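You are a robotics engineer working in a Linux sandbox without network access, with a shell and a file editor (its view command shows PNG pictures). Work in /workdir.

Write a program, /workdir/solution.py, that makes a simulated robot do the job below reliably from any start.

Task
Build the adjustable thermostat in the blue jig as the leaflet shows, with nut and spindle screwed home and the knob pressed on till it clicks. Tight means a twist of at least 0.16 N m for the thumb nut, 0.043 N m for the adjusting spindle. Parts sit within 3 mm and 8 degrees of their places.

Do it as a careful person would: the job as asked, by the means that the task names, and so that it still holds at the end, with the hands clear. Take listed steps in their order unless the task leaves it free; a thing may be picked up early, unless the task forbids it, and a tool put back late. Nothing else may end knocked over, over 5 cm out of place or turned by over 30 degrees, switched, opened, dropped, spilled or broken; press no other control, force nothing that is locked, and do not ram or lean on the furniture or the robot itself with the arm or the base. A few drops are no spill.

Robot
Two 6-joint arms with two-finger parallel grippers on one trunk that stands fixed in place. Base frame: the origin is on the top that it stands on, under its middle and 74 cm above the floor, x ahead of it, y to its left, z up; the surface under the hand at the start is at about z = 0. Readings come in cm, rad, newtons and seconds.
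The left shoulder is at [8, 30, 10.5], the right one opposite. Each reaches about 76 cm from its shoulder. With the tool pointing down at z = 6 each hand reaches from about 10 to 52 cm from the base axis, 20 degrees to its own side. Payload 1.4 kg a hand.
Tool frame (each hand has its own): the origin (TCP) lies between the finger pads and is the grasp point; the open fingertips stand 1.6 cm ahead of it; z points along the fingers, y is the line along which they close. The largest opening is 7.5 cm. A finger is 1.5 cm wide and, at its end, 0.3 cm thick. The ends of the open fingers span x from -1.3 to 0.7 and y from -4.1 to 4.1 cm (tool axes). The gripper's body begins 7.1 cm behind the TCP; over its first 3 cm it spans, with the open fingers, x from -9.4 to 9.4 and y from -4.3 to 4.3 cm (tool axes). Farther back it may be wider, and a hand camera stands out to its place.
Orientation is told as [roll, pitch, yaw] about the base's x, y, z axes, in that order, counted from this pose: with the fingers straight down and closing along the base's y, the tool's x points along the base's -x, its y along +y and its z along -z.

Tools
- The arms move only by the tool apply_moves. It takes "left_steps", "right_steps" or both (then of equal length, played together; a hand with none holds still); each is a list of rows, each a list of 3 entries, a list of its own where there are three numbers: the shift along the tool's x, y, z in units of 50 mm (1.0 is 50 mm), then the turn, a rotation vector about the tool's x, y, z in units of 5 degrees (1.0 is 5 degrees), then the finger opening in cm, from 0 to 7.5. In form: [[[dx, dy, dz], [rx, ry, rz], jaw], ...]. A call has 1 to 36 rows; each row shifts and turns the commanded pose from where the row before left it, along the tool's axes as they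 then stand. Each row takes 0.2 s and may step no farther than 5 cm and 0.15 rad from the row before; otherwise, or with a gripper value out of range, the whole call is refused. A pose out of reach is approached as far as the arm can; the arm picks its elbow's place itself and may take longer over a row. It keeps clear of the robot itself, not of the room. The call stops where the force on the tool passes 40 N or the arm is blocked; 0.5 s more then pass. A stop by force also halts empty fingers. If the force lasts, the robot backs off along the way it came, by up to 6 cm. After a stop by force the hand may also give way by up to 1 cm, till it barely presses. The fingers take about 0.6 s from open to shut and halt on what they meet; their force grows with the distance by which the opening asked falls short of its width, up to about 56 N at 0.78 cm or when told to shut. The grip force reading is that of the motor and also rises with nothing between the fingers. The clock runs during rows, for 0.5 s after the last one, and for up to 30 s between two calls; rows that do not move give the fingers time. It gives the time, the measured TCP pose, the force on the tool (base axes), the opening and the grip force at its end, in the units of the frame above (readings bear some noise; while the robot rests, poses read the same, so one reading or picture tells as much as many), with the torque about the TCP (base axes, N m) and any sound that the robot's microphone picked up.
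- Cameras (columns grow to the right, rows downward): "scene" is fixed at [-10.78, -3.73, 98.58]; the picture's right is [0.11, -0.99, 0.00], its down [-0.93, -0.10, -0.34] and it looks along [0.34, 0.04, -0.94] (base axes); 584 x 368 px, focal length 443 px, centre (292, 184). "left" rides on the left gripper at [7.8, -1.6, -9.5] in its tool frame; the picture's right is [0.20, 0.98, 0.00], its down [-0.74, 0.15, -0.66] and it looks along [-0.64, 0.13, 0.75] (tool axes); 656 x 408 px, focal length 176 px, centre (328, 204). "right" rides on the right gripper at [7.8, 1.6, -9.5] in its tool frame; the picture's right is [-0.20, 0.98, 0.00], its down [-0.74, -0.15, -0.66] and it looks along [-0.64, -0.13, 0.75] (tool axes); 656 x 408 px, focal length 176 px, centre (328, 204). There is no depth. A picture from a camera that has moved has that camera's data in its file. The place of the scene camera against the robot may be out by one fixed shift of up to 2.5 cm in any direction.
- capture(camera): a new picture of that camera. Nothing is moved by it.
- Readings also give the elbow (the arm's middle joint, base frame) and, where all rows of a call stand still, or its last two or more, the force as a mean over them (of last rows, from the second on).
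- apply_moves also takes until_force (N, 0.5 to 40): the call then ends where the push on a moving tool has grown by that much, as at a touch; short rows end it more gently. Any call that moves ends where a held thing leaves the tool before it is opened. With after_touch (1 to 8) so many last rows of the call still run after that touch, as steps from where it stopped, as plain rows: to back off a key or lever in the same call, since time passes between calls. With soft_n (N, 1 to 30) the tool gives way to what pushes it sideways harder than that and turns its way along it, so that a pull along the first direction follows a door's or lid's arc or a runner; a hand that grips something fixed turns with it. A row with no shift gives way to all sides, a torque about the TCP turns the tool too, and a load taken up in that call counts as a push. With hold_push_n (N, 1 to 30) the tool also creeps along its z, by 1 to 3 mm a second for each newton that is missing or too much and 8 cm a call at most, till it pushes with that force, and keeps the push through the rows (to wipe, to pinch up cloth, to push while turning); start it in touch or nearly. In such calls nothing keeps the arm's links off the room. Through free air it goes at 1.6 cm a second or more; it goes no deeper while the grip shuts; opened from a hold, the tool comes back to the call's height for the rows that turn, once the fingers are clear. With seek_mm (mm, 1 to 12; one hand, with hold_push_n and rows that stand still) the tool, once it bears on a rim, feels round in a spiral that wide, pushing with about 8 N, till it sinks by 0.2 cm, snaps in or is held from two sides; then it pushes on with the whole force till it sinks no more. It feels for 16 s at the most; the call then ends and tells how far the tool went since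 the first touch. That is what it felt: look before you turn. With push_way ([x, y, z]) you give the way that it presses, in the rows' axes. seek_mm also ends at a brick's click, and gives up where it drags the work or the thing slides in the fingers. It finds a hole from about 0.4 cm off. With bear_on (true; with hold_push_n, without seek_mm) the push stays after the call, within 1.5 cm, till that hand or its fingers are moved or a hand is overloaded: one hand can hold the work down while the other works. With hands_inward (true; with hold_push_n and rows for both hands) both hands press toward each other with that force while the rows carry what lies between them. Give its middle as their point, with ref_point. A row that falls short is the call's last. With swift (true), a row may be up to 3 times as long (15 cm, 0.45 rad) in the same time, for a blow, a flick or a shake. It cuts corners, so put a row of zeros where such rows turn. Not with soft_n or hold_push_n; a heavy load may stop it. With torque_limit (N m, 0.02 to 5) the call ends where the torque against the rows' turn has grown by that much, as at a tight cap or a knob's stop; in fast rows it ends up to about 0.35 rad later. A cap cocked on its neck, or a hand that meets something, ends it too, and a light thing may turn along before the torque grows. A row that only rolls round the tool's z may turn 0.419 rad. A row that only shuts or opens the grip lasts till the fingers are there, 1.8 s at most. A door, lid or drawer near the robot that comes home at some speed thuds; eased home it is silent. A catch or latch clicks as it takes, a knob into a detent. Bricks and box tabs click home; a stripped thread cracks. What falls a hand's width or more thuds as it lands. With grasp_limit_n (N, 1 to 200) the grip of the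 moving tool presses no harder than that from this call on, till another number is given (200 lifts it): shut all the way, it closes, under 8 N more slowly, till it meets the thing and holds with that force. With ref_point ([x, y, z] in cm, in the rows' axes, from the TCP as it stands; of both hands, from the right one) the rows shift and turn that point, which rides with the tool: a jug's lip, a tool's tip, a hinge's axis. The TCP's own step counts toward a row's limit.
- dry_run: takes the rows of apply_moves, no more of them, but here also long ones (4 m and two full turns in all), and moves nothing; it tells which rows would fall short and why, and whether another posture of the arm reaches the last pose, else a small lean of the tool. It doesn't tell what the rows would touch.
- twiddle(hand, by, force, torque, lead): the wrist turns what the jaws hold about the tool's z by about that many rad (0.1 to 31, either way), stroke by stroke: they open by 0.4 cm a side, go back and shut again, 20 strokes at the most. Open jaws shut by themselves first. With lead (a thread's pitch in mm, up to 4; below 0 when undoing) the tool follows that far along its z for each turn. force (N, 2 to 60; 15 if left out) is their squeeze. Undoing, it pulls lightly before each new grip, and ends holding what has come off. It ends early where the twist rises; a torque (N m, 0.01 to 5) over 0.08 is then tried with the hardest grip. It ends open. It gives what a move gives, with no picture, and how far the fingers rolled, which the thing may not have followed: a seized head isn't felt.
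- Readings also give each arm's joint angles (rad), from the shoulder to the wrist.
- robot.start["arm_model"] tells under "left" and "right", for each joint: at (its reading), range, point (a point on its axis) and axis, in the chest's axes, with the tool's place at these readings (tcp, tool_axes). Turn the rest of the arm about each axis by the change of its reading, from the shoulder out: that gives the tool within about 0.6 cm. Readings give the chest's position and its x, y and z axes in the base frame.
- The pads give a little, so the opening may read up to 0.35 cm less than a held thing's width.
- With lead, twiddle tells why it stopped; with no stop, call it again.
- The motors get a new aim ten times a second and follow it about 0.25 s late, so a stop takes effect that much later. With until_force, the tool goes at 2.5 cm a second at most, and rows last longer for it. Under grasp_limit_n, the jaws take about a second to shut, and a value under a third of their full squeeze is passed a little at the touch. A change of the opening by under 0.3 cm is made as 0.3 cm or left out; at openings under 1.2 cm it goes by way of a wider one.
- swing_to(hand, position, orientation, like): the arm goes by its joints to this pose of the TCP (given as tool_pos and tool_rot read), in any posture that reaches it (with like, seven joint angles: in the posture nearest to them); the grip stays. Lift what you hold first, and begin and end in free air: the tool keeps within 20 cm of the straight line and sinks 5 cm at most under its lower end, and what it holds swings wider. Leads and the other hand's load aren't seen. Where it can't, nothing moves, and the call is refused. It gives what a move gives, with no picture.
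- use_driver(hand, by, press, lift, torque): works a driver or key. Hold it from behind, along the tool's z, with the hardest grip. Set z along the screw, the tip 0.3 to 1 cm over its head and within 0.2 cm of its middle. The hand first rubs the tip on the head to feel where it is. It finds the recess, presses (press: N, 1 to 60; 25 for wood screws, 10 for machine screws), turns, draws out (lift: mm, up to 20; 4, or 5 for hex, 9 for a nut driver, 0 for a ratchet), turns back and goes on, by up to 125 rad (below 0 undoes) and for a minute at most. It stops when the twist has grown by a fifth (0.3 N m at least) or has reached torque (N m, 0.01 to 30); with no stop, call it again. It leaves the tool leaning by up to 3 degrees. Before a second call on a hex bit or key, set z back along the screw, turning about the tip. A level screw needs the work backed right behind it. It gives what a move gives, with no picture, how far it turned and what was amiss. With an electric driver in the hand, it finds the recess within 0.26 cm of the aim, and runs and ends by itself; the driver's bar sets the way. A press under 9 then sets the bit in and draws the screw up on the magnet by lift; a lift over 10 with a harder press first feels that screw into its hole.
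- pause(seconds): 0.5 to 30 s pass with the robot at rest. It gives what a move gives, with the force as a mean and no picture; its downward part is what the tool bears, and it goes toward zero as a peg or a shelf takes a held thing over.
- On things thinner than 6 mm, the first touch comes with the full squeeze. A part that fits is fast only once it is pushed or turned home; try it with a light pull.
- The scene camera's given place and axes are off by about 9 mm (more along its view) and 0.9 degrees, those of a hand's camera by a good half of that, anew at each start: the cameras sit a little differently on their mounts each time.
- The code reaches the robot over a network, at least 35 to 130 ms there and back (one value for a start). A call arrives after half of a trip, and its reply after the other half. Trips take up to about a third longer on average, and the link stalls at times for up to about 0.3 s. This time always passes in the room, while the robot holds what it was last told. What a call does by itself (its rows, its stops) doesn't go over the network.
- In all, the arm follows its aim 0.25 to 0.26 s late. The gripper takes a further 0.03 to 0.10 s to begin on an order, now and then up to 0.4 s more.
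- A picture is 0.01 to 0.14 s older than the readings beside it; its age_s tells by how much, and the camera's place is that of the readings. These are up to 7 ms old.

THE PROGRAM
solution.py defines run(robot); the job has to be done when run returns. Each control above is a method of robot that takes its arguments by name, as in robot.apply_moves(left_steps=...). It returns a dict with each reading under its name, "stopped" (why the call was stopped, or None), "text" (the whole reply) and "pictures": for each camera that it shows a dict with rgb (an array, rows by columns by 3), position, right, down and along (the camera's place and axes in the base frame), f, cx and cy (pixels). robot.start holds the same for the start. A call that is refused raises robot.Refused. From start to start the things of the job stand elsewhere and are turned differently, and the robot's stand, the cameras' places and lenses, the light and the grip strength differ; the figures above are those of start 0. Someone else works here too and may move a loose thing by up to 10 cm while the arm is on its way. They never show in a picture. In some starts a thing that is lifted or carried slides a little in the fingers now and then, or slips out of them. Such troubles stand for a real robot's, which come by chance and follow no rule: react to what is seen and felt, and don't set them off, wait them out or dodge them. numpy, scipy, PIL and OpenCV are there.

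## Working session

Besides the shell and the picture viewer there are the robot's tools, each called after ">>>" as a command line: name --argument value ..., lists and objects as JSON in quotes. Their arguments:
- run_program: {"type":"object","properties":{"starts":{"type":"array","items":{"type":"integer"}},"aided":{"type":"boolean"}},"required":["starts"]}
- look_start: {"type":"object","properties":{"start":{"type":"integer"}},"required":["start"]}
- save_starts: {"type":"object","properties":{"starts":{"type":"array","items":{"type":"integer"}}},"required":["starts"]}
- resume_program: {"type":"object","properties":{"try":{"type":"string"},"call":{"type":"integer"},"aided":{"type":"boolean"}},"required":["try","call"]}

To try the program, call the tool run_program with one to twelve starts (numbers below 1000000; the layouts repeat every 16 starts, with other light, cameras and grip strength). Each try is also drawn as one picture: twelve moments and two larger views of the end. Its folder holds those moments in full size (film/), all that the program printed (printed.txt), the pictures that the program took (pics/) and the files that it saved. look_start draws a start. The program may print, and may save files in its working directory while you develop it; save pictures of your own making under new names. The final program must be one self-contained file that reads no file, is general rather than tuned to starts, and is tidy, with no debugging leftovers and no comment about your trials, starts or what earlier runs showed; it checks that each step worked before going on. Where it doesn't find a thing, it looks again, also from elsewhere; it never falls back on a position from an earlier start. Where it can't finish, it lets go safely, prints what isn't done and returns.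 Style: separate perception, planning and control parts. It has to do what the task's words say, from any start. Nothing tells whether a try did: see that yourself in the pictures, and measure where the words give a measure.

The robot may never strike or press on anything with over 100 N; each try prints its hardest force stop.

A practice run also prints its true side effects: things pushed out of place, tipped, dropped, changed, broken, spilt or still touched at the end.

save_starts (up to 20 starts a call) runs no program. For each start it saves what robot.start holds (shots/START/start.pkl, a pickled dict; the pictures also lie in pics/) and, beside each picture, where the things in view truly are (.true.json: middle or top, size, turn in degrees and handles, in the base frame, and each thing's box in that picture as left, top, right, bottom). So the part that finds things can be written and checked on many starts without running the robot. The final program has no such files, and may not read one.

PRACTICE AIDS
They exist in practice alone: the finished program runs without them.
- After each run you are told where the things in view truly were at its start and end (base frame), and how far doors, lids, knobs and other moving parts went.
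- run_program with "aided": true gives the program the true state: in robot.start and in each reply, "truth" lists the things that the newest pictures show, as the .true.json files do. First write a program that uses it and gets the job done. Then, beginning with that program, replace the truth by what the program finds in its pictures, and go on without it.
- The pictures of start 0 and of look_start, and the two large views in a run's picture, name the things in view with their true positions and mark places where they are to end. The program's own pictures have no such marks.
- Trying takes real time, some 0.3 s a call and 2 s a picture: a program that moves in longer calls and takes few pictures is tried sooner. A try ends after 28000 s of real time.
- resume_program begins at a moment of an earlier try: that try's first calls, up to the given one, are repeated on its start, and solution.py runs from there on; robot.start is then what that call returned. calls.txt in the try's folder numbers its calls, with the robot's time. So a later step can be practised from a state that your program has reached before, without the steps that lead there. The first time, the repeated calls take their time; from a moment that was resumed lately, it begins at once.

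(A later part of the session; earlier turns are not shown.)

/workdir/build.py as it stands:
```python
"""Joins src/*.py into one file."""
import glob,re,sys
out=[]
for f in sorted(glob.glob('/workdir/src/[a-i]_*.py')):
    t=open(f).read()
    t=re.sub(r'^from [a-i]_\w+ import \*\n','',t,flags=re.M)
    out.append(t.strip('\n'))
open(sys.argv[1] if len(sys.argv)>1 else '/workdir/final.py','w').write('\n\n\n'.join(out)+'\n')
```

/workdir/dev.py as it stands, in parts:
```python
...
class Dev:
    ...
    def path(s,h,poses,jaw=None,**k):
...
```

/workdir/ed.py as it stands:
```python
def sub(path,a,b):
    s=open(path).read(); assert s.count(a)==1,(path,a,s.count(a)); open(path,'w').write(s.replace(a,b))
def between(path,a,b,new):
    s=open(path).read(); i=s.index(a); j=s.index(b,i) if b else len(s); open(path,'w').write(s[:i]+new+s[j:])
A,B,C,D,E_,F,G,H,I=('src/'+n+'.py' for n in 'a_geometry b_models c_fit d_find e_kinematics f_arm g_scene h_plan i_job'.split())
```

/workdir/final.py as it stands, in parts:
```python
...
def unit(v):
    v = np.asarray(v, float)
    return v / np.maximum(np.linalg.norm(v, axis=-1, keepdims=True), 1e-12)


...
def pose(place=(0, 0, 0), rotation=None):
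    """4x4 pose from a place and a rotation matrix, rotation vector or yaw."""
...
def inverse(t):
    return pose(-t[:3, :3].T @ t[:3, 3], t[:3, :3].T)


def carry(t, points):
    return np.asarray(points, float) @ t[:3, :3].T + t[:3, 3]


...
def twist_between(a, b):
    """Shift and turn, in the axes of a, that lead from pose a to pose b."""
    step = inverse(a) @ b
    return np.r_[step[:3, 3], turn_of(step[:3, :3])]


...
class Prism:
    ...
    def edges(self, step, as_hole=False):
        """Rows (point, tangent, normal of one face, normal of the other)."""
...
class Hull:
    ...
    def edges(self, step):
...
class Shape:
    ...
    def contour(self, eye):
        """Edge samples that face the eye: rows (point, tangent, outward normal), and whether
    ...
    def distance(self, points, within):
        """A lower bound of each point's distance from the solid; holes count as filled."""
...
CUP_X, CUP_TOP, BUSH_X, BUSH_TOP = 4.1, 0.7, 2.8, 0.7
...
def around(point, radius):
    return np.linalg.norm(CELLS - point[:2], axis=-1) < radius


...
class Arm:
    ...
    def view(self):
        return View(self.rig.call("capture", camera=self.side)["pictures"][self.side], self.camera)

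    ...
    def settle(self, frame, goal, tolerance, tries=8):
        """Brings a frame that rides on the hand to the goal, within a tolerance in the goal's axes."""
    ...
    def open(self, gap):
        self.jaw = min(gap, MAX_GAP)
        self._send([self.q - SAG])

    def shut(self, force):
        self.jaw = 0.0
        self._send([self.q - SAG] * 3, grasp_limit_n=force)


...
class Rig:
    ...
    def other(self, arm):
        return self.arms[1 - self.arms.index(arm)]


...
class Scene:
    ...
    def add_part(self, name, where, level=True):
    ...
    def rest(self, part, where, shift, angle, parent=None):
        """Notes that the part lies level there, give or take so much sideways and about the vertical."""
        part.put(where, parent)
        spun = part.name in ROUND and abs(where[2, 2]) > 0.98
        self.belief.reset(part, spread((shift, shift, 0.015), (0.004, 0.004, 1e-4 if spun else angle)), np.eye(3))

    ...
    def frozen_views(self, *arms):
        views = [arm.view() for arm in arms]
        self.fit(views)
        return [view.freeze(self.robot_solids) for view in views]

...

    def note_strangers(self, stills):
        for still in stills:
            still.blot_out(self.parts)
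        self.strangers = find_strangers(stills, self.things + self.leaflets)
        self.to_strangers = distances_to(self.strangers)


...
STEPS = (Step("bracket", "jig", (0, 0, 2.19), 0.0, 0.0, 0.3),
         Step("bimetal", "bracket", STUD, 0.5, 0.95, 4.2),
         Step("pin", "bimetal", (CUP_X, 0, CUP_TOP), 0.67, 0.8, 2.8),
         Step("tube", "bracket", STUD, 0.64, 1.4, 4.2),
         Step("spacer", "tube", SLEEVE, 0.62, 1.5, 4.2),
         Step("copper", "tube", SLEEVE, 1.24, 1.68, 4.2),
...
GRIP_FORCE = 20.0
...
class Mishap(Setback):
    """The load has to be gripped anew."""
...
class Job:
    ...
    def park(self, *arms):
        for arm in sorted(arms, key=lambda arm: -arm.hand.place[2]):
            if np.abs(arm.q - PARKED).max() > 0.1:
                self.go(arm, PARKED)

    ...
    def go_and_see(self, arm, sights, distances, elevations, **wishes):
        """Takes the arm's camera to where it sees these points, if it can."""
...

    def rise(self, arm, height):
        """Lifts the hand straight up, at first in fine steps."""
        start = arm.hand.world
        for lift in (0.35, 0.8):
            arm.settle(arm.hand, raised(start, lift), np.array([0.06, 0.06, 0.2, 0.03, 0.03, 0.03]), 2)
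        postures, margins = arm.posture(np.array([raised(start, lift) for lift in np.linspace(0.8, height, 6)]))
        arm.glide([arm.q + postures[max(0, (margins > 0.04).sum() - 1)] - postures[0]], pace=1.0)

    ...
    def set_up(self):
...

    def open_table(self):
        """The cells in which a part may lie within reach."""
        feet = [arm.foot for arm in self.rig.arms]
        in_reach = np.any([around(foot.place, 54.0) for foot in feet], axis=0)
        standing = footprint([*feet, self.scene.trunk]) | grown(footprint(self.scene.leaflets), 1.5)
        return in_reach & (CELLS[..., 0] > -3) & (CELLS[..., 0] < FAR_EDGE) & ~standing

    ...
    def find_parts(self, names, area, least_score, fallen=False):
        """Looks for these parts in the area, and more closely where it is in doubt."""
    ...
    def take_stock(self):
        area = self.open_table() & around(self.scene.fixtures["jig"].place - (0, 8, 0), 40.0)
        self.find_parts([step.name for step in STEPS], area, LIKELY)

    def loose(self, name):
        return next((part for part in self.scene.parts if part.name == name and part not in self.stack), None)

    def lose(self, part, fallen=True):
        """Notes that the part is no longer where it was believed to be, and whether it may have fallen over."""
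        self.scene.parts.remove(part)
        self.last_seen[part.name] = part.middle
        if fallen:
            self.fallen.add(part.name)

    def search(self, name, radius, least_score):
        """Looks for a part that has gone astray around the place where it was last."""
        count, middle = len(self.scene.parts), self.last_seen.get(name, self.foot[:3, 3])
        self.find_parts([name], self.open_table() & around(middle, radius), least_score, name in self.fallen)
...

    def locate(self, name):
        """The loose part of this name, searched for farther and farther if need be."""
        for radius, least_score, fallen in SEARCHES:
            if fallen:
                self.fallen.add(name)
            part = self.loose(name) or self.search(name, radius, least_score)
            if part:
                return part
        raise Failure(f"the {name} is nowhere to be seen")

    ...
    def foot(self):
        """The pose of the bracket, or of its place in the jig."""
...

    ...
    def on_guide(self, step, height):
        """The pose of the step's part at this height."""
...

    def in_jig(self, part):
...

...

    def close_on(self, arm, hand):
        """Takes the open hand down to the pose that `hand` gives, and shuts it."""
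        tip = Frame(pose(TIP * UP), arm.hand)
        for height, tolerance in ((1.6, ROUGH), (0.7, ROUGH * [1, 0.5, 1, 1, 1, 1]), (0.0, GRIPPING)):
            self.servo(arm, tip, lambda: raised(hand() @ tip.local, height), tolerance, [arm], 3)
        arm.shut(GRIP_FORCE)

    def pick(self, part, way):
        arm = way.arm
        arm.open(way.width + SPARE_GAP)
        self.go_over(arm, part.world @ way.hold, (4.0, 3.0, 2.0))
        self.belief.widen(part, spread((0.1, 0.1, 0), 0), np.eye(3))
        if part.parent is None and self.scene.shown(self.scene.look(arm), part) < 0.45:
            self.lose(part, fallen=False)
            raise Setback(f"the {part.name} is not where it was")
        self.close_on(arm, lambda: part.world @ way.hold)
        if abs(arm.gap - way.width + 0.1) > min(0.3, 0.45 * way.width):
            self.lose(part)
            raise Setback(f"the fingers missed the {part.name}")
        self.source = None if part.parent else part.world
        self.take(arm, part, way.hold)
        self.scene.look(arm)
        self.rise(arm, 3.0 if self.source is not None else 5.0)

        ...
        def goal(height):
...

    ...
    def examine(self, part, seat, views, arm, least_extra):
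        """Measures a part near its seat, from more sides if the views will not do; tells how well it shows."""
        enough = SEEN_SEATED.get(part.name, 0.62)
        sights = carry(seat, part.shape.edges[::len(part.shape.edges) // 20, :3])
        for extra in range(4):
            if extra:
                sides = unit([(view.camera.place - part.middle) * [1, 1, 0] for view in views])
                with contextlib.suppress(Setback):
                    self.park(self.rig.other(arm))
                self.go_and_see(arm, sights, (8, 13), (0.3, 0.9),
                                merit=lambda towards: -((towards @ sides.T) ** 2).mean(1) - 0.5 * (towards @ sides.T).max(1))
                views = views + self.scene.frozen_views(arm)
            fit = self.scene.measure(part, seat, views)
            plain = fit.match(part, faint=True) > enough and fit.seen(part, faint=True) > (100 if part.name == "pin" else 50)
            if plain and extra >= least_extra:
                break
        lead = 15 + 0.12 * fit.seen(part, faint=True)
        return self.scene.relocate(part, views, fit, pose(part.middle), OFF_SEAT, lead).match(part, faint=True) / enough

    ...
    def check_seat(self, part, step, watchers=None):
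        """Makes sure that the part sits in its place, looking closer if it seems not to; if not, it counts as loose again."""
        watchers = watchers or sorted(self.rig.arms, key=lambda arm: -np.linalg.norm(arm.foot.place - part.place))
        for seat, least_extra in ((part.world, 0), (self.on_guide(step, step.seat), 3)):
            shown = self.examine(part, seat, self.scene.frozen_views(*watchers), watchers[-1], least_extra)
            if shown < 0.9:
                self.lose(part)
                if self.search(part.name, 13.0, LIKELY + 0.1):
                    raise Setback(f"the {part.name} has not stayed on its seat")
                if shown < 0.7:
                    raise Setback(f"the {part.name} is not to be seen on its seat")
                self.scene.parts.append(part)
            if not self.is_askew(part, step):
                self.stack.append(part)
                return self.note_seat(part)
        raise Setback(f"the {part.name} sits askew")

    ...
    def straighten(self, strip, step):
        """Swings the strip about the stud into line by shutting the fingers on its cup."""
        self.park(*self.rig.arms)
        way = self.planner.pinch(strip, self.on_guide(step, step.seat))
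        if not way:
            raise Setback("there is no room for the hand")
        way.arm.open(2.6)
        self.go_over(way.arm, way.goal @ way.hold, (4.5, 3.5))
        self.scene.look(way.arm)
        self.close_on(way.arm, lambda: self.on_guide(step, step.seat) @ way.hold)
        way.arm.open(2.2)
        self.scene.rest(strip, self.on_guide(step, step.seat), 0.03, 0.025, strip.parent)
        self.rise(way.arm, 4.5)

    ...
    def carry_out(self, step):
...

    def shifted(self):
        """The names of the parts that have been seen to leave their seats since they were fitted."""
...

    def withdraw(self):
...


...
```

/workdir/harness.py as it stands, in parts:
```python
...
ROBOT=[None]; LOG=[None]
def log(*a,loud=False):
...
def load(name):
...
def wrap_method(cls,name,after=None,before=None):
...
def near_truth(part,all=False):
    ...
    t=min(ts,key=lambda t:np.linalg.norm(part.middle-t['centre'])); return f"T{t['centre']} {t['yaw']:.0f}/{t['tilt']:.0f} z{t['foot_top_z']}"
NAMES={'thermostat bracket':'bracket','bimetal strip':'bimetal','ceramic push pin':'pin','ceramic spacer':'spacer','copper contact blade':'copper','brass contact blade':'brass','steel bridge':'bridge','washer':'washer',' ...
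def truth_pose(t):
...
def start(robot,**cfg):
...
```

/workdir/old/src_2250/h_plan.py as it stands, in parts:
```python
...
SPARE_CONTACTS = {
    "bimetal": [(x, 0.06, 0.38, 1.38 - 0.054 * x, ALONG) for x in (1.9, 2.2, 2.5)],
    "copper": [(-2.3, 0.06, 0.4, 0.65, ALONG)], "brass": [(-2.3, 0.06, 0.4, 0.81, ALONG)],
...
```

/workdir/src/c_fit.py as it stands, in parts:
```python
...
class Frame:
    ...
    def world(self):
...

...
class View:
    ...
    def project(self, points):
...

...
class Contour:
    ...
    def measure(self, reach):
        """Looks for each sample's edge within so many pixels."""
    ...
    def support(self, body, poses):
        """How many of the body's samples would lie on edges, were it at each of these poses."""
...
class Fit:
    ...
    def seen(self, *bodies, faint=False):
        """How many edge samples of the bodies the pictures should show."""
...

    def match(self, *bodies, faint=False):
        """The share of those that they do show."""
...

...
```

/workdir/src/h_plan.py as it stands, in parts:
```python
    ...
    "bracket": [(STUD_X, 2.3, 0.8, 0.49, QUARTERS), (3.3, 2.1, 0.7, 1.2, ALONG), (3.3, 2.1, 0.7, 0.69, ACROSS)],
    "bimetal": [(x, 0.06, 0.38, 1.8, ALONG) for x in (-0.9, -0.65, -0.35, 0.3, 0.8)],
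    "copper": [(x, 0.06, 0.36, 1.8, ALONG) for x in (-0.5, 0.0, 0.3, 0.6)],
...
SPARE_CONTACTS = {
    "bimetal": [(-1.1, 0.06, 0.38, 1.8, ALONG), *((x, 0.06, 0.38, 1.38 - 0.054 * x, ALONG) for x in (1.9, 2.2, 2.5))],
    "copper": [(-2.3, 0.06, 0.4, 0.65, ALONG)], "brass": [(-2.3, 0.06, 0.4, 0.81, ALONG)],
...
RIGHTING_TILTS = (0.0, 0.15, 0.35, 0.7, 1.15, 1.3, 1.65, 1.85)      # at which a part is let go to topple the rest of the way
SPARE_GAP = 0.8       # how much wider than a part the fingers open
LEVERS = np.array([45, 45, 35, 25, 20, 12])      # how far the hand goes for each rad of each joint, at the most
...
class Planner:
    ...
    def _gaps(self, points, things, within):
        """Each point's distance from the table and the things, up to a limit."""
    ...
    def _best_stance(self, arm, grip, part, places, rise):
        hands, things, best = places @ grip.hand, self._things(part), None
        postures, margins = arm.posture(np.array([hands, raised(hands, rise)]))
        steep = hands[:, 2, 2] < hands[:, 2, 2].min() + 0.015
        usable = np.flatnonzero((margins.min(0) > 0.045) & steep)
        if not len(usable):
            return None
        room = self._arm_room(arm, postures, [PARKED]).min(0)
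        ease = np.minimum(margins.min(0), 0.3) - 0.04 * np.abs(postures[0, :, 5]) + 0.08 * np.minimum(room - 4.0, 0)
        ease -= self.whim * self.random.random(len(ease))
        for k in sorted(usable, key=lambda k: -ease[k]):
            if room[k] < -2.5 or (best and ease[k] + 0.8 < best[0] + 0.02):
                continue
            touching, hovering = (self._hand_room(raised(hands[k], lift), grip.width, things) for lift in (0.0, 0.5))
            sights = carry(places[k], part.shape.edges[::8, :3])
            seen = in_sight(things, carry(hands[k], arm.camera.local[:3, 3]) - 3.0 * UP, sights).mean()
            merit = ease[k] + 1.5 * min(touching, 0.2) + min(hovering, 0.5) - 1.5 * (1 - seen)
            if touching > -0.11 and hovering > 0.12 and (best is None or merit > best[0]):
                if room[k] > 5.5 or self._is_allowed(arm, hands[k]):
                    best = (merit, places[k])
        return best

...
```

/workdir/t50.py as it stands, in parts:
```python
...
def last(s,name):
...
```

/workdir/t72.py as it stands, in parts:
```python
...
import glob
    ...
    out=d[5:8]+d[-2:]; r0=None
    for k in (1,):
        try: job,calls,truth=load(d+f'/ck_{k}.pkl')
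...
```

```bash
cd /workdir && cat > e_tmp.py <<'E'
from ed import *
sub(H,'for x in (-0.9, -0.65, -0.35, 0.3, 0.8)],','for x in (-0.35, 0.3, -0.75, 0.8, -1.0, -1.2)],')
sub(H,'"bimetal": [(-1.1, 0.06, 0.38, 1.8, ALONG), *((x, 0.06, 0.38, 1.38 - 0.054 * x, ALONG) for x in (1.9, 2.2, 2.5))],','"bimetal": [(x, 0.06, 0.38, 1.38 - 0.054 * x, ALONG) for x in (1.9, 2.2, 2.5)],')
sub(H,'''            merit = ease[k] + 1.5 * min(touching, 0.2) + min(hovering, 0.5) - 1.5 * (1 - seen)
''','''            merit = ease[k] + 1.5 * min(touching, 0.2) + min(hovering, 0.5) - 1.5 * (1 - seen)
            if part.name in PLATES:
                heels = carry(hands[k], [(PAD_HEEL, side * grip.width / 2, TIP) for side in (1, -1)])
                merit += 2.0 * min(self._gaps(heels, [self.scene.fixtures["rack"]], 1.0).min() - 0.15, 0)
''')
sub(H,'SPARE_GAP = 0.8 ','PAD_HEEL = -0.74      # along the tool\'s x, a pad reaches past the finger\'s outline and may land on a rail\nSPARE_GAP = 0.8 ')
sub(I,'''    def open_table(self):
        """The cells in which a part may lie within reach."""
        feet = [arm.foot for arm in self.rig.arms]
        in_reach = np.any([around(foot.place, 54.0) for foot in feet], axis=0)
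''','''    def open_table(self, radius=46.0):
        """The cells around the work in which a part may lie within reach."""
        feet, middle = [arm.foot for arm in self.rig.arms], self.scene.fixtures["jig"].place - (0, 8, 0)
        in_reach = np.any([around(foot.place, 54.0) for foot in feet], axis=0) & around(middle, radius)
''')
sub(I,'''        area = self.open_table() & around(self.scene.fixtures["jig"].place - (0, 8, 0), 40.0)
        self.find_parts([step.name for step in STEPS], area, LIKELY)
''','''        self.find_parts([step.name for step in STEPS], self.open_table(40.0), LIKELY)
''')
sub(I,'0.67, 0.8, 2.8)','0.67, 0.84, 2.8)')
E
python3 e_tmp.py; sed -i 's/for k in (1,)/for k in (1,5,7)/; s/043_/044_/' t72.py
(timeout 570 ./py t72.py 0 > o1.txt 2>&1 &  timeout 570 ./py t72.py 1 > o2.txt 2>&1; wait); cat o1.txt o2.txt | sed 's/0\./\./g; s/room//g'
```

```text
03949 | bim m1.51 x-1.08 z-.32 l0 -  .32 .13 | cop m.76 x1.10 z-.18 l15 -  .25 .02 | bra m1.25 x.52 z-.30 l0 -  .41 .00
03951 | bim m1.13 x-1.16 z-.33 l-5 -  .10 .09 | cop m.91 x.72 z-.30 l0 -  .16 .07 | bra m.81 x.77 z-.30 l0 -  .09 -.02
03953 | bim m1.22 x-1.08 z-.32 l0 -  .14 .13 | cop m1.31 x.42 z-.30 l0 -  .32 .11 | bra m1.24 x.77 z-.30 l0 -  .20 -.02
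03955 | bim m.93 x.92 z-.32 l0 -  .15 .13 | cop m.72 x-.59 z-.29 l-10 -  .06 -.01 | bra m.98 x.77 z-.30 l0 -  .12 .01
03957 | bim m1.38 x-.99 z-.28 l15 +  .22 .14 | cop m1.01 x-.46 z-.31 l-5 -  .11 .06 | bra m1.25 x.77 z-.30 l0 -  .36 .01
03959 | bim m1.42 x-.99 z-.30 l5 -  .27 .14 | cop m1.15 x.72 z-.30 l0 -  .20 .11 | bra m.95 x1.01 z-.24 l10 -  .42 -.05
04447 | bim m1.39 x-.99 z-.30 l5 -  .27 .14 | cop m1.18 x-.29 z-.28 l5 -  .26 .09 | bra m.72 x1.01 z-.24 l10 -  .27 -.06
04457 | bim m1.38 x-.99 z-.28 l15 +  .25 .14 | cop m.96 x-.46 z-.31 l-5 -  .11 .03 | bra m1.29 x.77 z-.30 l0 -  .35 .01
04469 | bim m1.48 x-1.08 z-.32 l0 -  .18 .13 | cop m1.33 x.42 z-.30 l0 -  .32 .10 | bra m1.26 x.77 z-.30 l0 -  .20 .01
03950 | bim m1.48 x-1.08 z-.32 l0 -  .21 .13 | cop m1.38 x.12 z-.30 l0 -  .20 .09 | bra m1.29 x.77 z-.30 l0 -  .20 .00
03952 | bim m1.16 x-.91 z-.21 l30 +  .15 .11 | cop m1.39 x-.38 z-.30 l0 -  .20 .10 | bra m1.21 x.52 z-.30 l0 -  .20 -.00
03954 | bim m1.50 x-1.08 z-.32 l0 -  .18 .13 | cop m1.19 x-.14 z-.24 l10 -  .40 .05 | bra m1.33 x.52 z-.30 l0 -  .41 .01
03956 | bim m1.04 x-1.16 z-.33 l-5 -  .10 .09 | cop m1.35 x-.29 z-.28 l5 -  .39 .10 | bra m1.29 x.52 z-.30 l0 -  .41 -.01
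03958 | bim m1.45 x-1.08 z-.32 l0 -  .34 .13 | cop m1.31 x.12 z-.30 l0 -  .41 .11 | bra m1.22 x.77 z-.30 l0 -  .36 -.00
03960 | bim m1.47 x-1.13 z-.31 l10 -  .61 .14 | cop m1.18 x.72 z-.30 l0 -  .39 .09 | bra m1.26 x.52 z-.30 l0 -  .41 -.02
04451 | bim m1.15 x-1.16 z-.33 l-5 -  .10 .09 | cop m1.01 x.72 z-.30 l0 -  .15 .13 | bra m.91 x.77 z-.30 l0 -  .10 .03
04464 | bim m1.09 x-.91 z-.21 l30 +  .11 .11 | cop m1.23 x-.29 z-.28 l5 -  .34 .06 | bra m1.23 x.77 z-.30 l0 -  .41 -.02
04471 | bim m.85 x1.30 z-.20 l15 -  .25 .05 | cop m.75 x-.59 z-.29 l-10 -  .05 .04 | bra m.99 x.77 z-.30 l0 -  .13 .04
```

```bash
cd /workdir && for s in 71 51; do echo == $s; grep -B2 -A4 "DROPPED" runs/044_start$s/log.txt | cut -c1-160; grep "IDENT washer" runs/044_start$s/log.txt | cut -c1-140 | tail -6; done; grep FINAL runs/044_start71/log.txt | grep -o "('washer[^)]*)"; sed -n '/def open/,/def _pulse/p' src/f_arm.py | head -50; ./py - <<'E'
import cv2
im=cv2.imread('runs/044_start71/film.png'); cv2.imwrite('v/m.png',im[600:,640:])
E
```

```text
== 71
[3389 1977s]   settle True 2 [-1.9 1.9 3.8|3 -4 8] -> [0.0 -0.1 0.6|-0 -15 56]
[3391 1979s] shut 0.00 23.70
[3391 1979s] DROPPED [0.07 0.27 0.  ]
[3391 1979s] RECOVER dropped for a test T[7.4, 19.6, 0.7] -39/90 z[-0.3, 1.6]
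[3391 1979s] CHECKPOINT r3391 call 3391
[3393 1981s]   settle False 2 [-1.2 -0.8 -3.2|-0 -0 -0] -> [-0.9 -0.2 -1.8|-5 4 -11]
[3395 1982s]   settle True 2 [-2.4 -1.3 -5.9|-5 4 -11] -> [-0.4 -0.1 -1.4|-18 26 -18]
[3664 2272s] IDENT washer 34 3.6s ['0.76', '0.75', '0.72'] 2 None
[3678 2295s] IDENT washer 36 3.9s ['0.81', '0.72', '0.65'] 2 None
[3698 2320s] IDENT washer 38 4.1s ['0.56', '0.50', '0.50'] 0 None
[3899 2559s] IDENT washer 35 4.9s ['0.83', '0.54', '0.45'] 1 None
[3907 2575s] IDENT washer 36 4.5s ['0.54', '0.53', '0.45'] 0 None
[3954 2634s] IDENT washer 8 1.7s ['0.59', '0.53', '0.51'] 0 None
== 51
[3640 1724s]   settle True 1 [-3.1 3.1 1.8|12 10 -1] -> [-0.3 -0.6 -0.1|12 -6 -93]
[3642 1726s] shut 0.00 0.00
[3642 1726s] DROPPED [-0.1  -0.43  0.  ]
[3642 1726s] RECOVER dropped for a test T[21.9, 6.7, 4.9] -37/180 z[4.8, 5.0]
[3642 1726s] CHECKPOINT r3642 call 3642
[3644 1727s]   settle True 1 [-0.0 0.0 -3.5|-0 -0 -0] -> [0.3 0.2 0.6|-3 15 -6]
[3645 1727s]   settle True 1 [0.2 0.2 -3.9|-3 15 -6] -> [0.1 0.2 0.1|-6 28 -6]
[4060 2115s] IDENT washer 31 4.7s ['0.73', '0.71', '0.57'] 2 None
[4072 2129s] IDENT washer 33 4.4s ['0.57', '0.50', '0.50'] 0 None
[4122 2176s] IDENT washer 8 2.7s ['0.64', '0.44', '0.33'] 1 None
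[4142 2197s] IDENT washer 11 4.0s ['0.82', '0.47', '0.40'] 1 None
[4162 2219s] IDENT washer 14 3.4s ['0.86', '0.77', '0.45'] 2 None
[4203 2258s] IDENT washer 20 2.9s ['0.85', '0.48', '0.36'] 1 None
('washer', [7.4, 19.6, 0.7], -39.0, 90)
    def open(self, gap):
        self.jaw = min(gap, MAX_GAP)
        self._send([self.q - SAG])

    def shut(self, force):
        self.jaw = 0.0
        self._send([self.q - SAG] * 3, grasp_limit_n=force)


def miss_of(frame, goal):
    """The shift and turn, in the goal's axes, that the frame lacks."""
    return -twist_between(goal, frame.world)


class Rig:
    """The robot with both its arms, which follow every reading."""

    def __init__(self, robot, belief):
        self.robot, self.belief, self.sounds = robot, belief, []
        self.arms = [Arm(self, side) for side in ("left", "right")]

    def call(self, control, **arguments):
        try:
            reply = getattr(self.robot, control)(**arguments)
        except self.robot.Refused as refusal:
            raise Balk(f"the robot refused a move: {refusal}") from None
        if reply.get("heard"):
            self.sounds.append(str(reply["heard"]))
        return reply

    def move(self, control, **arguments):
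        reply = self.call(control, **arguments)
        for arm in self.arms:
            arm.absorb(reply)
        return reply

    def other(self, arm):
        return self.arms[1 - self.arms.index(arm)]
```

View /workdir/v/m.png

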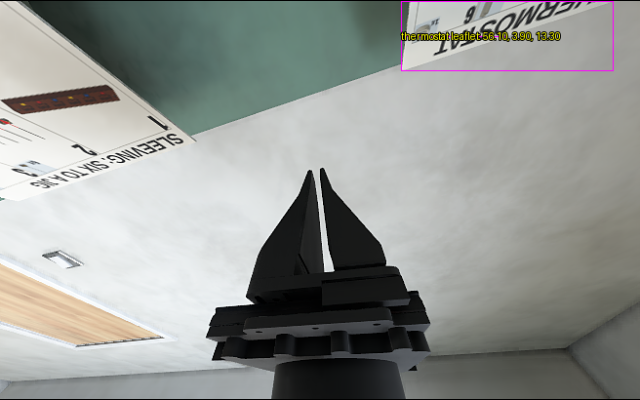

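```bash
cd /workdir && cat > t74.py <<'E'
from harness import *
import glob
rows=[]
for st in (47,51):
    fs=sorted(glob.glob(f'runs/044_start{st}/fallen_*washer.pkl'))
    for f in (fs[0],fs[-1]):
        s,stills,truth,name,area,part=load(f); t=truth[('washer',)]; b=truth[('steel bridge',)]
        br=next(p for p in s.parts if p.name=='bridge'); c=np.array(t['centre'])-b['centre']+br.middle
        stills=[v for v in stills if (abs(v.project(c)[0]-np.array(v.size)/2)<np.array(v.size)/2-30).all() and carry(inverse(v.camera.world),c)[2]>0]
        stills.sort(key=lambda v:carry(inverse(v.camera.world),c)[2]); ims=[]
        for v in stills[:5]:
            x,y=v.project(c)[0].astype(int); im=cv2.resize(v.rgb[y-25:y+25,x-30:x+30,::-1].astype('u1'),None,fx=4,fy=4,interpolation=cv2.INTER_CUBIC)
            cv2.putText(im,f'{np.linalg.norm(v.camera.place-c):.0f}',(4,16),0,.6,(0,255,255),1); ims.append(im)
        rows.append(np.hstack(ims+[ims[0]*0]*(5-len(ims))))
cv2.imwrite('v/m.png',np.vstack(rows))
E
./py t74.py; sed -n '/    def rivals/,/^class\|^def /p' src/c_fit.py | head -40; grep -n "def evidence" -A8 src/c_fit.py
```

```text
    def rivals(self, body, pivot, doubt):
        """Distinct poses at which the body's edges find much support, within a doubt about a pivot."""
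        random, held = np.random.default_rng(0), inverse(pivot) @ body.world

        def poses_of(twists):
            poses = np.tile(np.eye(4), (len(twists), 1, 1))
            poses[:, :3, 3], poses[:, :3, :3] = twists[:, :3], Rotation.from_rotvec(twists[:, 3:]).as_matrix()
            return pivot @ poses @ held
        twists = random.normal(size=(4000, 1, 6)) * doubt * random.choice([0.15, 0.5, 1.0], (4000, 1, 1))
        for keep, size in ((150, 1.0), (60, 0.6), (60, 0.0)):
            poses = poses_of(twists.reshape(-1, 6))
            support = sum(contour.support(body, poses) for contour in self.contours).reshape(twists.shape[:2])
            best = np.argsort(-support.max(1))[:keep]
            steps = random.normal(size=(keep, 12, 6)) * np.minimum(doubt, np.repeat([0.05, 0.02], 3)) * size
            twists = twists[best, support.argmax(1)[best], None] + steps * (np.arange(12) > 0)[:, None]
        poses, found = poses_of(twists[:, 0]), []
        points = carry_all(poses, body.shape.edges[::10, :3])
        for k in range(len(poses)):
            if all(np.linalg.norm(points[k] - points[j], axis=1).max() > 0.12 for j in found):
                found.append(k)
        return poses[found[:4]]
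409:    def evidence(self, body):
410-        """What speaks for the body's pose, less what speaks against it."""
411-        return (2.25 * self.match(body, faint=True) - 1.25) * self.seen(body, faint=True)
412-
413-    def rivals(self, body, pivot, doubt):
414-        """Distinct poses at which the body's edges find much support, within a doubt about a pivot."""
415-        random, held = np.random.default_rng(0), inverse(pivot) @ body.world
416-
417-        def poses_of(twists):
```

View /workdir/v/m.png

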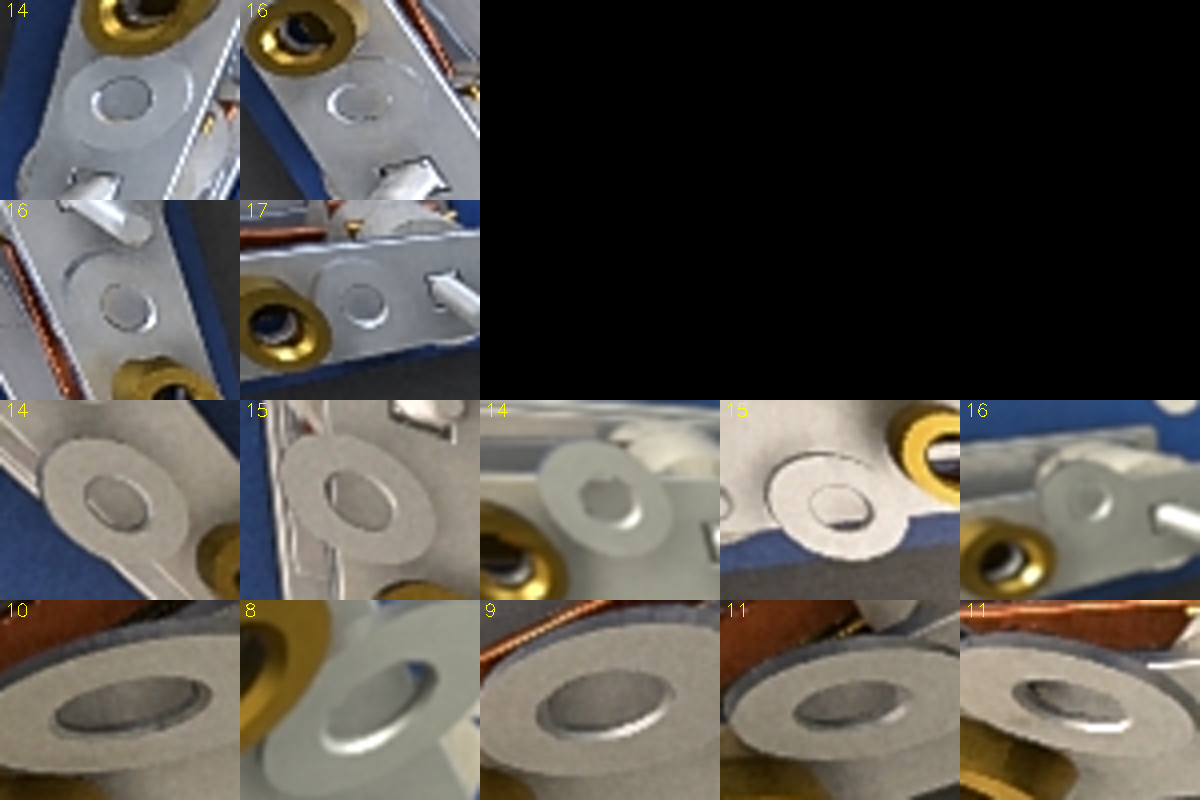

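```bash
cd /workdir && grep -n "    def support" -A22 src/c_fit.py; cat > t75.py <<'E'
from harness import *
import glob
def run(f,n=4):
    s,stills,truth,name,area,part=load(f); t=truth[('washer',)]; b=truth[('steel bridge',)]
    if part in s.parts: s.parts.remove(part)
    br=next(p for p in s.parts if p.name=='bridge'); c=np.array(t['centre'])-b['centre']+br.middle; m=carry(br.world,(1.2,0,.2))
    stills=[v for v in stills if (abs(v.project(m)[0]-np.array(v.size)/2)<np.array(v.size)/2-30).all() and carry(inverse(v.camera.world),m)[2]>0]
    stills.sort(key=lambda v:np.linalg.norm(v.camera.place-m)); views=stills[:n]
    p=s.add_part('washer',br.world@pose((1.2,0,.19))); t0=time.time(); res=[]
    fit=s.measure(p,p.world,views)
    grid=np.array([br.world@pose((x,y,.19)) for x in np.arange(-.9,5.,.07) for y in np.arange(-.85,.86,.07)])
    grid=grid[[min(q.shape.distance(carry(inverse(q.world)@g,p.shape.edges[::4,:3]+[0,0,.15]),1.).min() for q in s.parts if q.name in('bridge','bracket'))>-.05 for g in grid]]
    sup=sum(k.support(p,grid) for k in fit.contours)
    picks=[]
    for g in grid[np.argsort(-sup)]:
        if len(picks)<6 and all(np.linalg.norm(g[:3,3]-h[:3,3])>.2 for h in picks): picks.append(g)
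    for g in picks+[br.world@pose((0,0,.19))]:
        fit=s.measure(p,g,views); res.append((fit.match(p,faint=True),fit.seen(p,faint=True),np.linalg.norm((p.middle-c)[:2]),*carry(inverse(br.world),p.place)[:2]))
    seat=res[-1][0]; res.sort(reverse=True)
    print(f[14:28],[int(np.linalg.norm(v.camera.place-m)) for v in views],f'{time.time()-t0:.0f}s seat {seat:.2f}',' | '.join('%.2f/%d e%.1f (%.1f %.1f)'%r for r in res[:3]),flush=True)
for st in (47,51,71,57,64,69):
    fs=sorted(glob.glob(f'runs/044_start{st}/fallen_*washer.pkl'))
    for f in dict.fromkeys([fs[0],fs[len(fs)//2],fs[-1]]): run(f)
E
./py t75.py
```

```text
329:    def support(self, body, poses):
330-        """How many of the body's samples would lie on edges, were it at each of these poses."""
331-        own = np.flatnonzero(self._samples([body], True))
332-        stride = len(own) // 120 + 1
333-        own, view = own[::stride], self.view
334-        x, y = np.clip(np.rint(view.project(carry_all(poses, self.rows[own, :3]))[0]).astype(int), 0, view.size - 1).T
335-        ways = np.rint(np.arctan2(self.normals[own, 1], self.normals[own, 0]) * 8 / np.pi).astype(int) % 8
336-        return stride * view.ridges[y.T, x.T, ways].sum(1)
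337-
338-    def _tally(self, chosen):
339-        return np.array([(chosen & (np.abs(self.offsets) < 0.8) & (self.contrast > 9)).sum(), chosen.sum()])
340-
341-    def tally(self, bodies, faint=False):
342-        """How many of the bodies' samples lie on an edge, and how many there are."""
343-        return self._tally(self._samples(bodies, faint))
344-
345-    def tally_mark(self, body):
346-        """The same for the rim of the body's mark, if the view is close enough to show it."""
347-        x, radius = MARKS[body.name]
348-        on_rim = np.abs(np.hypot(self.rows[:, 0] - x, self.rows[:, 1]) - radius) < 0.01
349-        return self._tally(self._samples([body], True) & on_rim & (self.depth < self.view.focal / 10))
350-
351-
47/fallen_2692 [14, 16] 1s seat 0.25 0.72/230 e0.0 (1.4 -0.0) | 0.41/259 e0.3 (1.1 -0.2) | 0.38/184 e2.2 (-0.7 0.6)
47/fallen_3093 [13, 16] 1s seat 0.25 0.72/254 e0.0 (1.4 -0.0) | 0.44/259 e0.4 (1.5 -0.4) | 0.42/261 e0.4 (1.1 -0.3)
47/fallen_3648 [15, 17] 1s seat 0.23 0.53/227 e0.0 (1.4 -0.0) | 0.45/247 e0.5 (1.3 -0.5) | 0.37/243 e0.4 (1.1 -0.3)
51/fallen_3699 [14, 14, 14, 15] 2s seat 0.23 0.85/578 e0.1 (1.4 -0.7) | 0.38/570 e0.4 (1.0 -0.6) | 0.32/563 e0.3 (1.5 -0.3)
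51/fallen_4072 [14, 16, 17, 22] 2s seat 0.23 0.71/394 e0.1 (1.4 -0.7) | 0.61/396 e0.1 (1.4 -0.7) | 0.34/396 e0.4 (1.7 -0.8)
51/fallen_4203 [8, 8, 9, 9] 2s seat 0.21 0.84/604 e0.1 (1.4 -0.7) | 0.81/606 e0.1 (1.4 -0.7) | 0.29/348 e2.4 (-0.7 0.5)
71/fallen_3456 [16, 16, 16, 17] 2s seat 0.17 0.32/397 e22.8 (0.3 0.4) | 0.29/418 e21.4 (-0.7 -0.6) | 0.28/439 e23.3 (0.8 0.6)
71/fallen_3698 [16, 16, 17, 19] 1s seat 0.21 0.42/244 e22.2 (-0.4 0.2) | 0.31/302 e22.8 (0.3 0.3) | 0.23/287 e22.4 (-0.1 0.2)
71/fallen_3954 [15, 17, 18, 21] 2s seat 0.19 0.34/337 e22.2 (-0.4 0.2) | 0.31/389 e22.8 (0.3 0.4) | 0.22/362 e22.4 (-0.1 0.2)
57/fallen_3022 [14, 15, 16, 16] 2s seat 0.21 0.27/437 e7.8 (-0.2 0.5) | 0.25/416 e7.6 (-0.7 0.6) | 0.22/424 e10.7 (3.9 -0.6)
57/fallen_3169 [14, 15, 16, 17] 1s seat 0.22 0.38/349 e11.4 (-0.3 0.5) | 0.25/354 e11.1 (-0.1 0.2) | 0.22/371 e10.9 (0.0 0.0)
57/fallen_3179 [14, 15, 16, 17] 1s seat 0.23 0.37/349 e11.4 (-0.3 0.5) | 0.24/354 e11.1 (-0.1 0.2) | 0.23/371 e10.9 (0.0 0.0)
64/fallen_2974 [14, 15, 17, 20] 2s seat 0.22 0.31/367 e4.3 (0.4 0.3) | 0.29/343 e3.2 (-0.8 0.6) | 0.27/372 e4.3 (0.0 -0.2)
64/fallen_3151 [16, 16, 16, 17] 2s seat 0.23 0.29/310 e6.9 (-0.9 -0.3) | 0.28/350 e7.5 (-0.8 0.4) | 0.26/358 e7.7 (-0.7 0.6)
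64/fallen_3161 [14, 15, 16, 16] 2s seat 0.29 0.39/252 e6.5 (-0.7 -0.6) | 0.39/277 e6.2 (-0.3 -0.8) | 0.37/256 e6.4 (-0.8 -0.9)
69/fallen_2866 [15, 15, 16, 17] 1s seat 0.22 0.35/410 e6.2 (-0.8 -0.2) | 0.34/435 e6.4 (-0.7 -0.5) | 0.33/452 e6.5 (-0.6 -0.7)
69/fallen_3143 [14, 14, 14, 15] 2s seat 0.23 0.32/425 e6.3 (-0.3 0.2) | 0.27/413 e6.8 (-0.7 0.6) | 0.25/430 e5.8 (-0.0 -0.1)
69/fallen_3281 [14, 14, 14, 14] 2s seat 0.19 0.37/519 e6.3 (-0.3 0.3) | 0.34/598 e6.9 (-0.9 0.5) | 0.30/574 e6.7 (-0.9 0.3)
```

```bash
cd /workdir && cat > e_tmp.py <<'E'
from ed import *
sub(G,'''    def note_strangers(self, stills):''','''    def identify_by_edges(self, views, name, poses, bearer):
        """Adds the part at the one of these poses at which its edges show best in frozen views; gives it, or None."""
        part = self.add_part(name, poses[len(poses) // 2])

        def match(where):
            return self.measure(part, where, views).match(part, faint=True)
        support = sum(contour.support(part, poses) for contour in self.measure(part, part.world, views).contours)
        if match(max(poses[np.argsort(-support)[:15]], key=match)) < 0.5:
            self.parts.remove(part)
            return None
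        self.rest(part, part.world, 0.04, 0, bearer)
        return part

    def note_strangers(self, stills):''')
sub(I,'''    def locate(self, name):''','''    def search_bridge(self):
        """Looks closely for the washer on the bridge, against which it has no tint of its own."""
        bridge = next(part for part in self.stack if part.name == "bridge")
        spots = [(x, y, 0.19) for x, y in itertools.product(np.arange(0, 4.6, 0.07), np.arange(-0.84, 0.9, 0.07))
                 if not 0.1 < np.hypot(x, y) < 0.93 and np.hypot(x - BUSH_X, y) > 1.33]
        arm = self.arms_by_distance(bridge)[-1]
        views = self.scene.frozen_views(arm)
        for _ in range(3):
            views += self.view_anew(arm, carry(bridge.world, spots[::40]), views)
        poses = np.array([bridge.world @ pose(spot) for spot in spots])
        return self.scene.identify_by_edges(views[1:], "washer", poses, self.stack[0])

    def locate(self, name):''')
sub(I,'''            part = self.loose(name) or self.search(name, radius, least_score)
''','''            part = self.loose(name) or self.search(name, radius, least_score) or name == "washer" and self.search_bridge()
''')
sub(I,'''    def rise(self, arm, height):''','''    def view_anew(self, arm, sights, views):
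        """A close view of these points from another side than the views so far."""
        sides = unit([(view.camera.place - sights.mean(0)) * [1, 1, 0] for view in views])
        with contextlib.suppress(Setback):
            self.park(self.rig.other(arm))
        self.go_and_see(arm, sights, (8, 13), (0.3, 0.9),
                        merit=lambda towards: -((towards @ sides.T) ** 2).mean(1) - 0.5 * (towards @ sides.T).max(1))
        return self.scene.frozen_views(arm)

    def arms_by_distance(self, thing):
        """Both arms, the one that stands nearer to the thing last."""
        return sorted(self.rig.arms, key=lambda arm: -np.linalg.norm(arm.foot.place - thing.place))

    def rise(self, arm, height):''')
between(I,'''                sides = unit([(view.camera.place - part.middle)''','''            fit = self.scene.measure(part, seat, views)''','''                views = views + self.view_anew(arm, sights, views)
''')
sub(I,'watchers or sorted(self.rig.arms, key=lambda arm: -np.linalg.norm(arm.foot.place - part.place))','watchers or self.arms_by_distance(part)')
sub(I,'''    def close_on(self, arm, hand):
        """Takes the open hand down to the pose that `hand` gives, and shuts it."""''','''    def reach_down(self, arm, hand):
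        """Takes the open hand down to the pose that `hand` gives."""''')
sub(I,'''tolerance, [arm], 3)
        arm.shut(GRIP_FORCE)
''','''tolerance, [arm], 3)
''')
sub(I,'''        self.close_on(arm, lambda: part.world @ way.hold)
''','''        self.reach_down(arm, lambda: part.world @ way.hold)
        arm.shut(GRIP_FORCE)
''')
sub(I,'''        self.close_on(way.arm, lambda: self.on_guide(step, step.seat) @ way.hold)
        way.arm.open(2.2)
''','''        self.reach_down(way.arm, lambda: self.on_guide(step, step.seat) @ way.hold)
        for gap in (1.6, 1.23, 0.88, 1.3, 2.2):
            way.arm.open(gap)
''')
sub(I,'by shutting the fingers on its cup.','by closing the fingers to the width of its cup.')
E
python3 e_tmp.py; python3 build.py final.py && python3 lint.py final.py | grep -v "^[0-9]"; sed -n '/def examine/,/def is_askew/p' src/i_job.py
cat > sol_pinch.py <<'E'
import sys; sys.path.insert(0,'/workdir')
from harness import *
def run(robot):
    robot=start(robot); job=Job(robot); rnd=np.random.default_rng(int(abs(robot.start['left_tool_pos'][0])*100))
    cp=Job.check_pin; n={'pin':0,'drop':0}
    def check_pin(s):
        r=cp(s); n['pin']+=1; log('PINOFF',f'{r:.2f}',near_truth(s.stack[1])); return 1.0 if n['pin']<=2 else r
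    Job.check_pin=check_pin
    wrap_method(Arm,'open',lambda s,r,dt,g:g<1.7 and log('open',g,s.gap,ROBOT[0].last[s.side+'_grasp_force']))
    wrap_method(Scene,'identify_by_edges',lambda s,r,dt,*a:log('EDGES',r and (r.middle,near_truth(r))))
    lo=Job.lower
    def lower(s,arm,step,goal,watchers):
        if step.name=='washer' and n['drop']<DROPS:
            n['drop']+=1; d=s.foot[:3,:3]@[1.3,rnd.uniform(-.3,.3),0]
            for h in (4.5,3.7): arm.settle(arm.load,pose(d)@goal(h),np.array([.06,.06,.1,.04,.04,.2]))
            arm.open(arm.gap+.4); s.lose(arm.load); arm.load=None; log('DROPPED',d)
            raise Mishap('dropped for a test')
        return lo(s,arm,step,goal,watchers)
    Job.lower=lower
    try:
        job.set_up(); job.take_stock()
        for step in STEPS[:NSTEPS]: job.carry_out(step)
        log('SHIFTED',job.shifted(),np.max([np.abs(twist_between(job.seats[p],job.in_jig(p))) for p in job.stack],0),loud=True)
    except Exception: log(traceback.format_exc()[-300:],loud=True)
    log('END',len(job.stack),loud=True)
    job.withdraw()
    log('FINAL',[(NAMES[t['name']],t['centre'],t['yaw'],t['tilt']) for k,t in robot.truth.items() if t['name'] in NAMES and 'spacer' not in t['name']])
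NSTEPS=11; DROPS=1
E
cp sol_pinch.py solution.py
cat > t76.py <<'E'
from harness import *
import glob
for st in (47,51,71,57):
    f=sorted(glob.glob(f'runs/044_start{st}/fallen_*washer.pkl'))[0]
    s,stills,truth,name,area,part=load(f)
    if part in s.parts: s.parts.remove(part)
    j=Job.__new__(Job); j.scene=s; j.rig=s.rig; j.stack=[next(p for p in s.parts if p.name==n) for n in('bracket','bridge')]
    m=j.stack[1].middle; vs=sorted(stills,key=lambda v:np.linalg.norm(v.camera.place-m))
    s.frozen_views=lambda a:[vs[0]]; j.view_anew=lambda a,si,v:[vs[len(v)-1]]
    r=j.search_bridge(); print(st,r and carry(inverse(j.stack[1].world),r.place))
E
./py t76.py
```

```text
once: ['run']
undefined: ['reason', 'refusal', 'setback']
long lines 0 130
no such member: ['COARSE', 'INNER', 'JOINTS', 'SIDES', '__dict__']
    def examine(self, part, seat, views, arm, least_extra):
        """Measures a part near its seat, from more sides if the views will not do; tells how well it shows."""
        enough = SEEN_SEATED.get(part.name, 0.62)
        sights = carry(seat, part.shape.edges[::len(part.shape.edges) // 20, :3])
        for extra in range(4):
            if extra:
                views = views + self.view_anew(arm, sights, views)
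            fit = self.scene.measure(part, seat, views)
            plain = fit.match(part, faint=True) > enough and fit.seen(part, faint=True) > (100 if part.name == "pin" else 50)
            if plain and extra >= least_extra:
                break
        lead = 15 + 0.12 * fit.seen(part, faint=True)
        return self.scene.relocate(part, views, fit, pose(part.middle), OFF_SEAT, lead).match(part, faint=True) / enough

    def is_askew(self, part, step):
47 [ 1.41 -0.04  0.19]
51 [ 1.37 -0.66  0.18]
71 None
57 None
```

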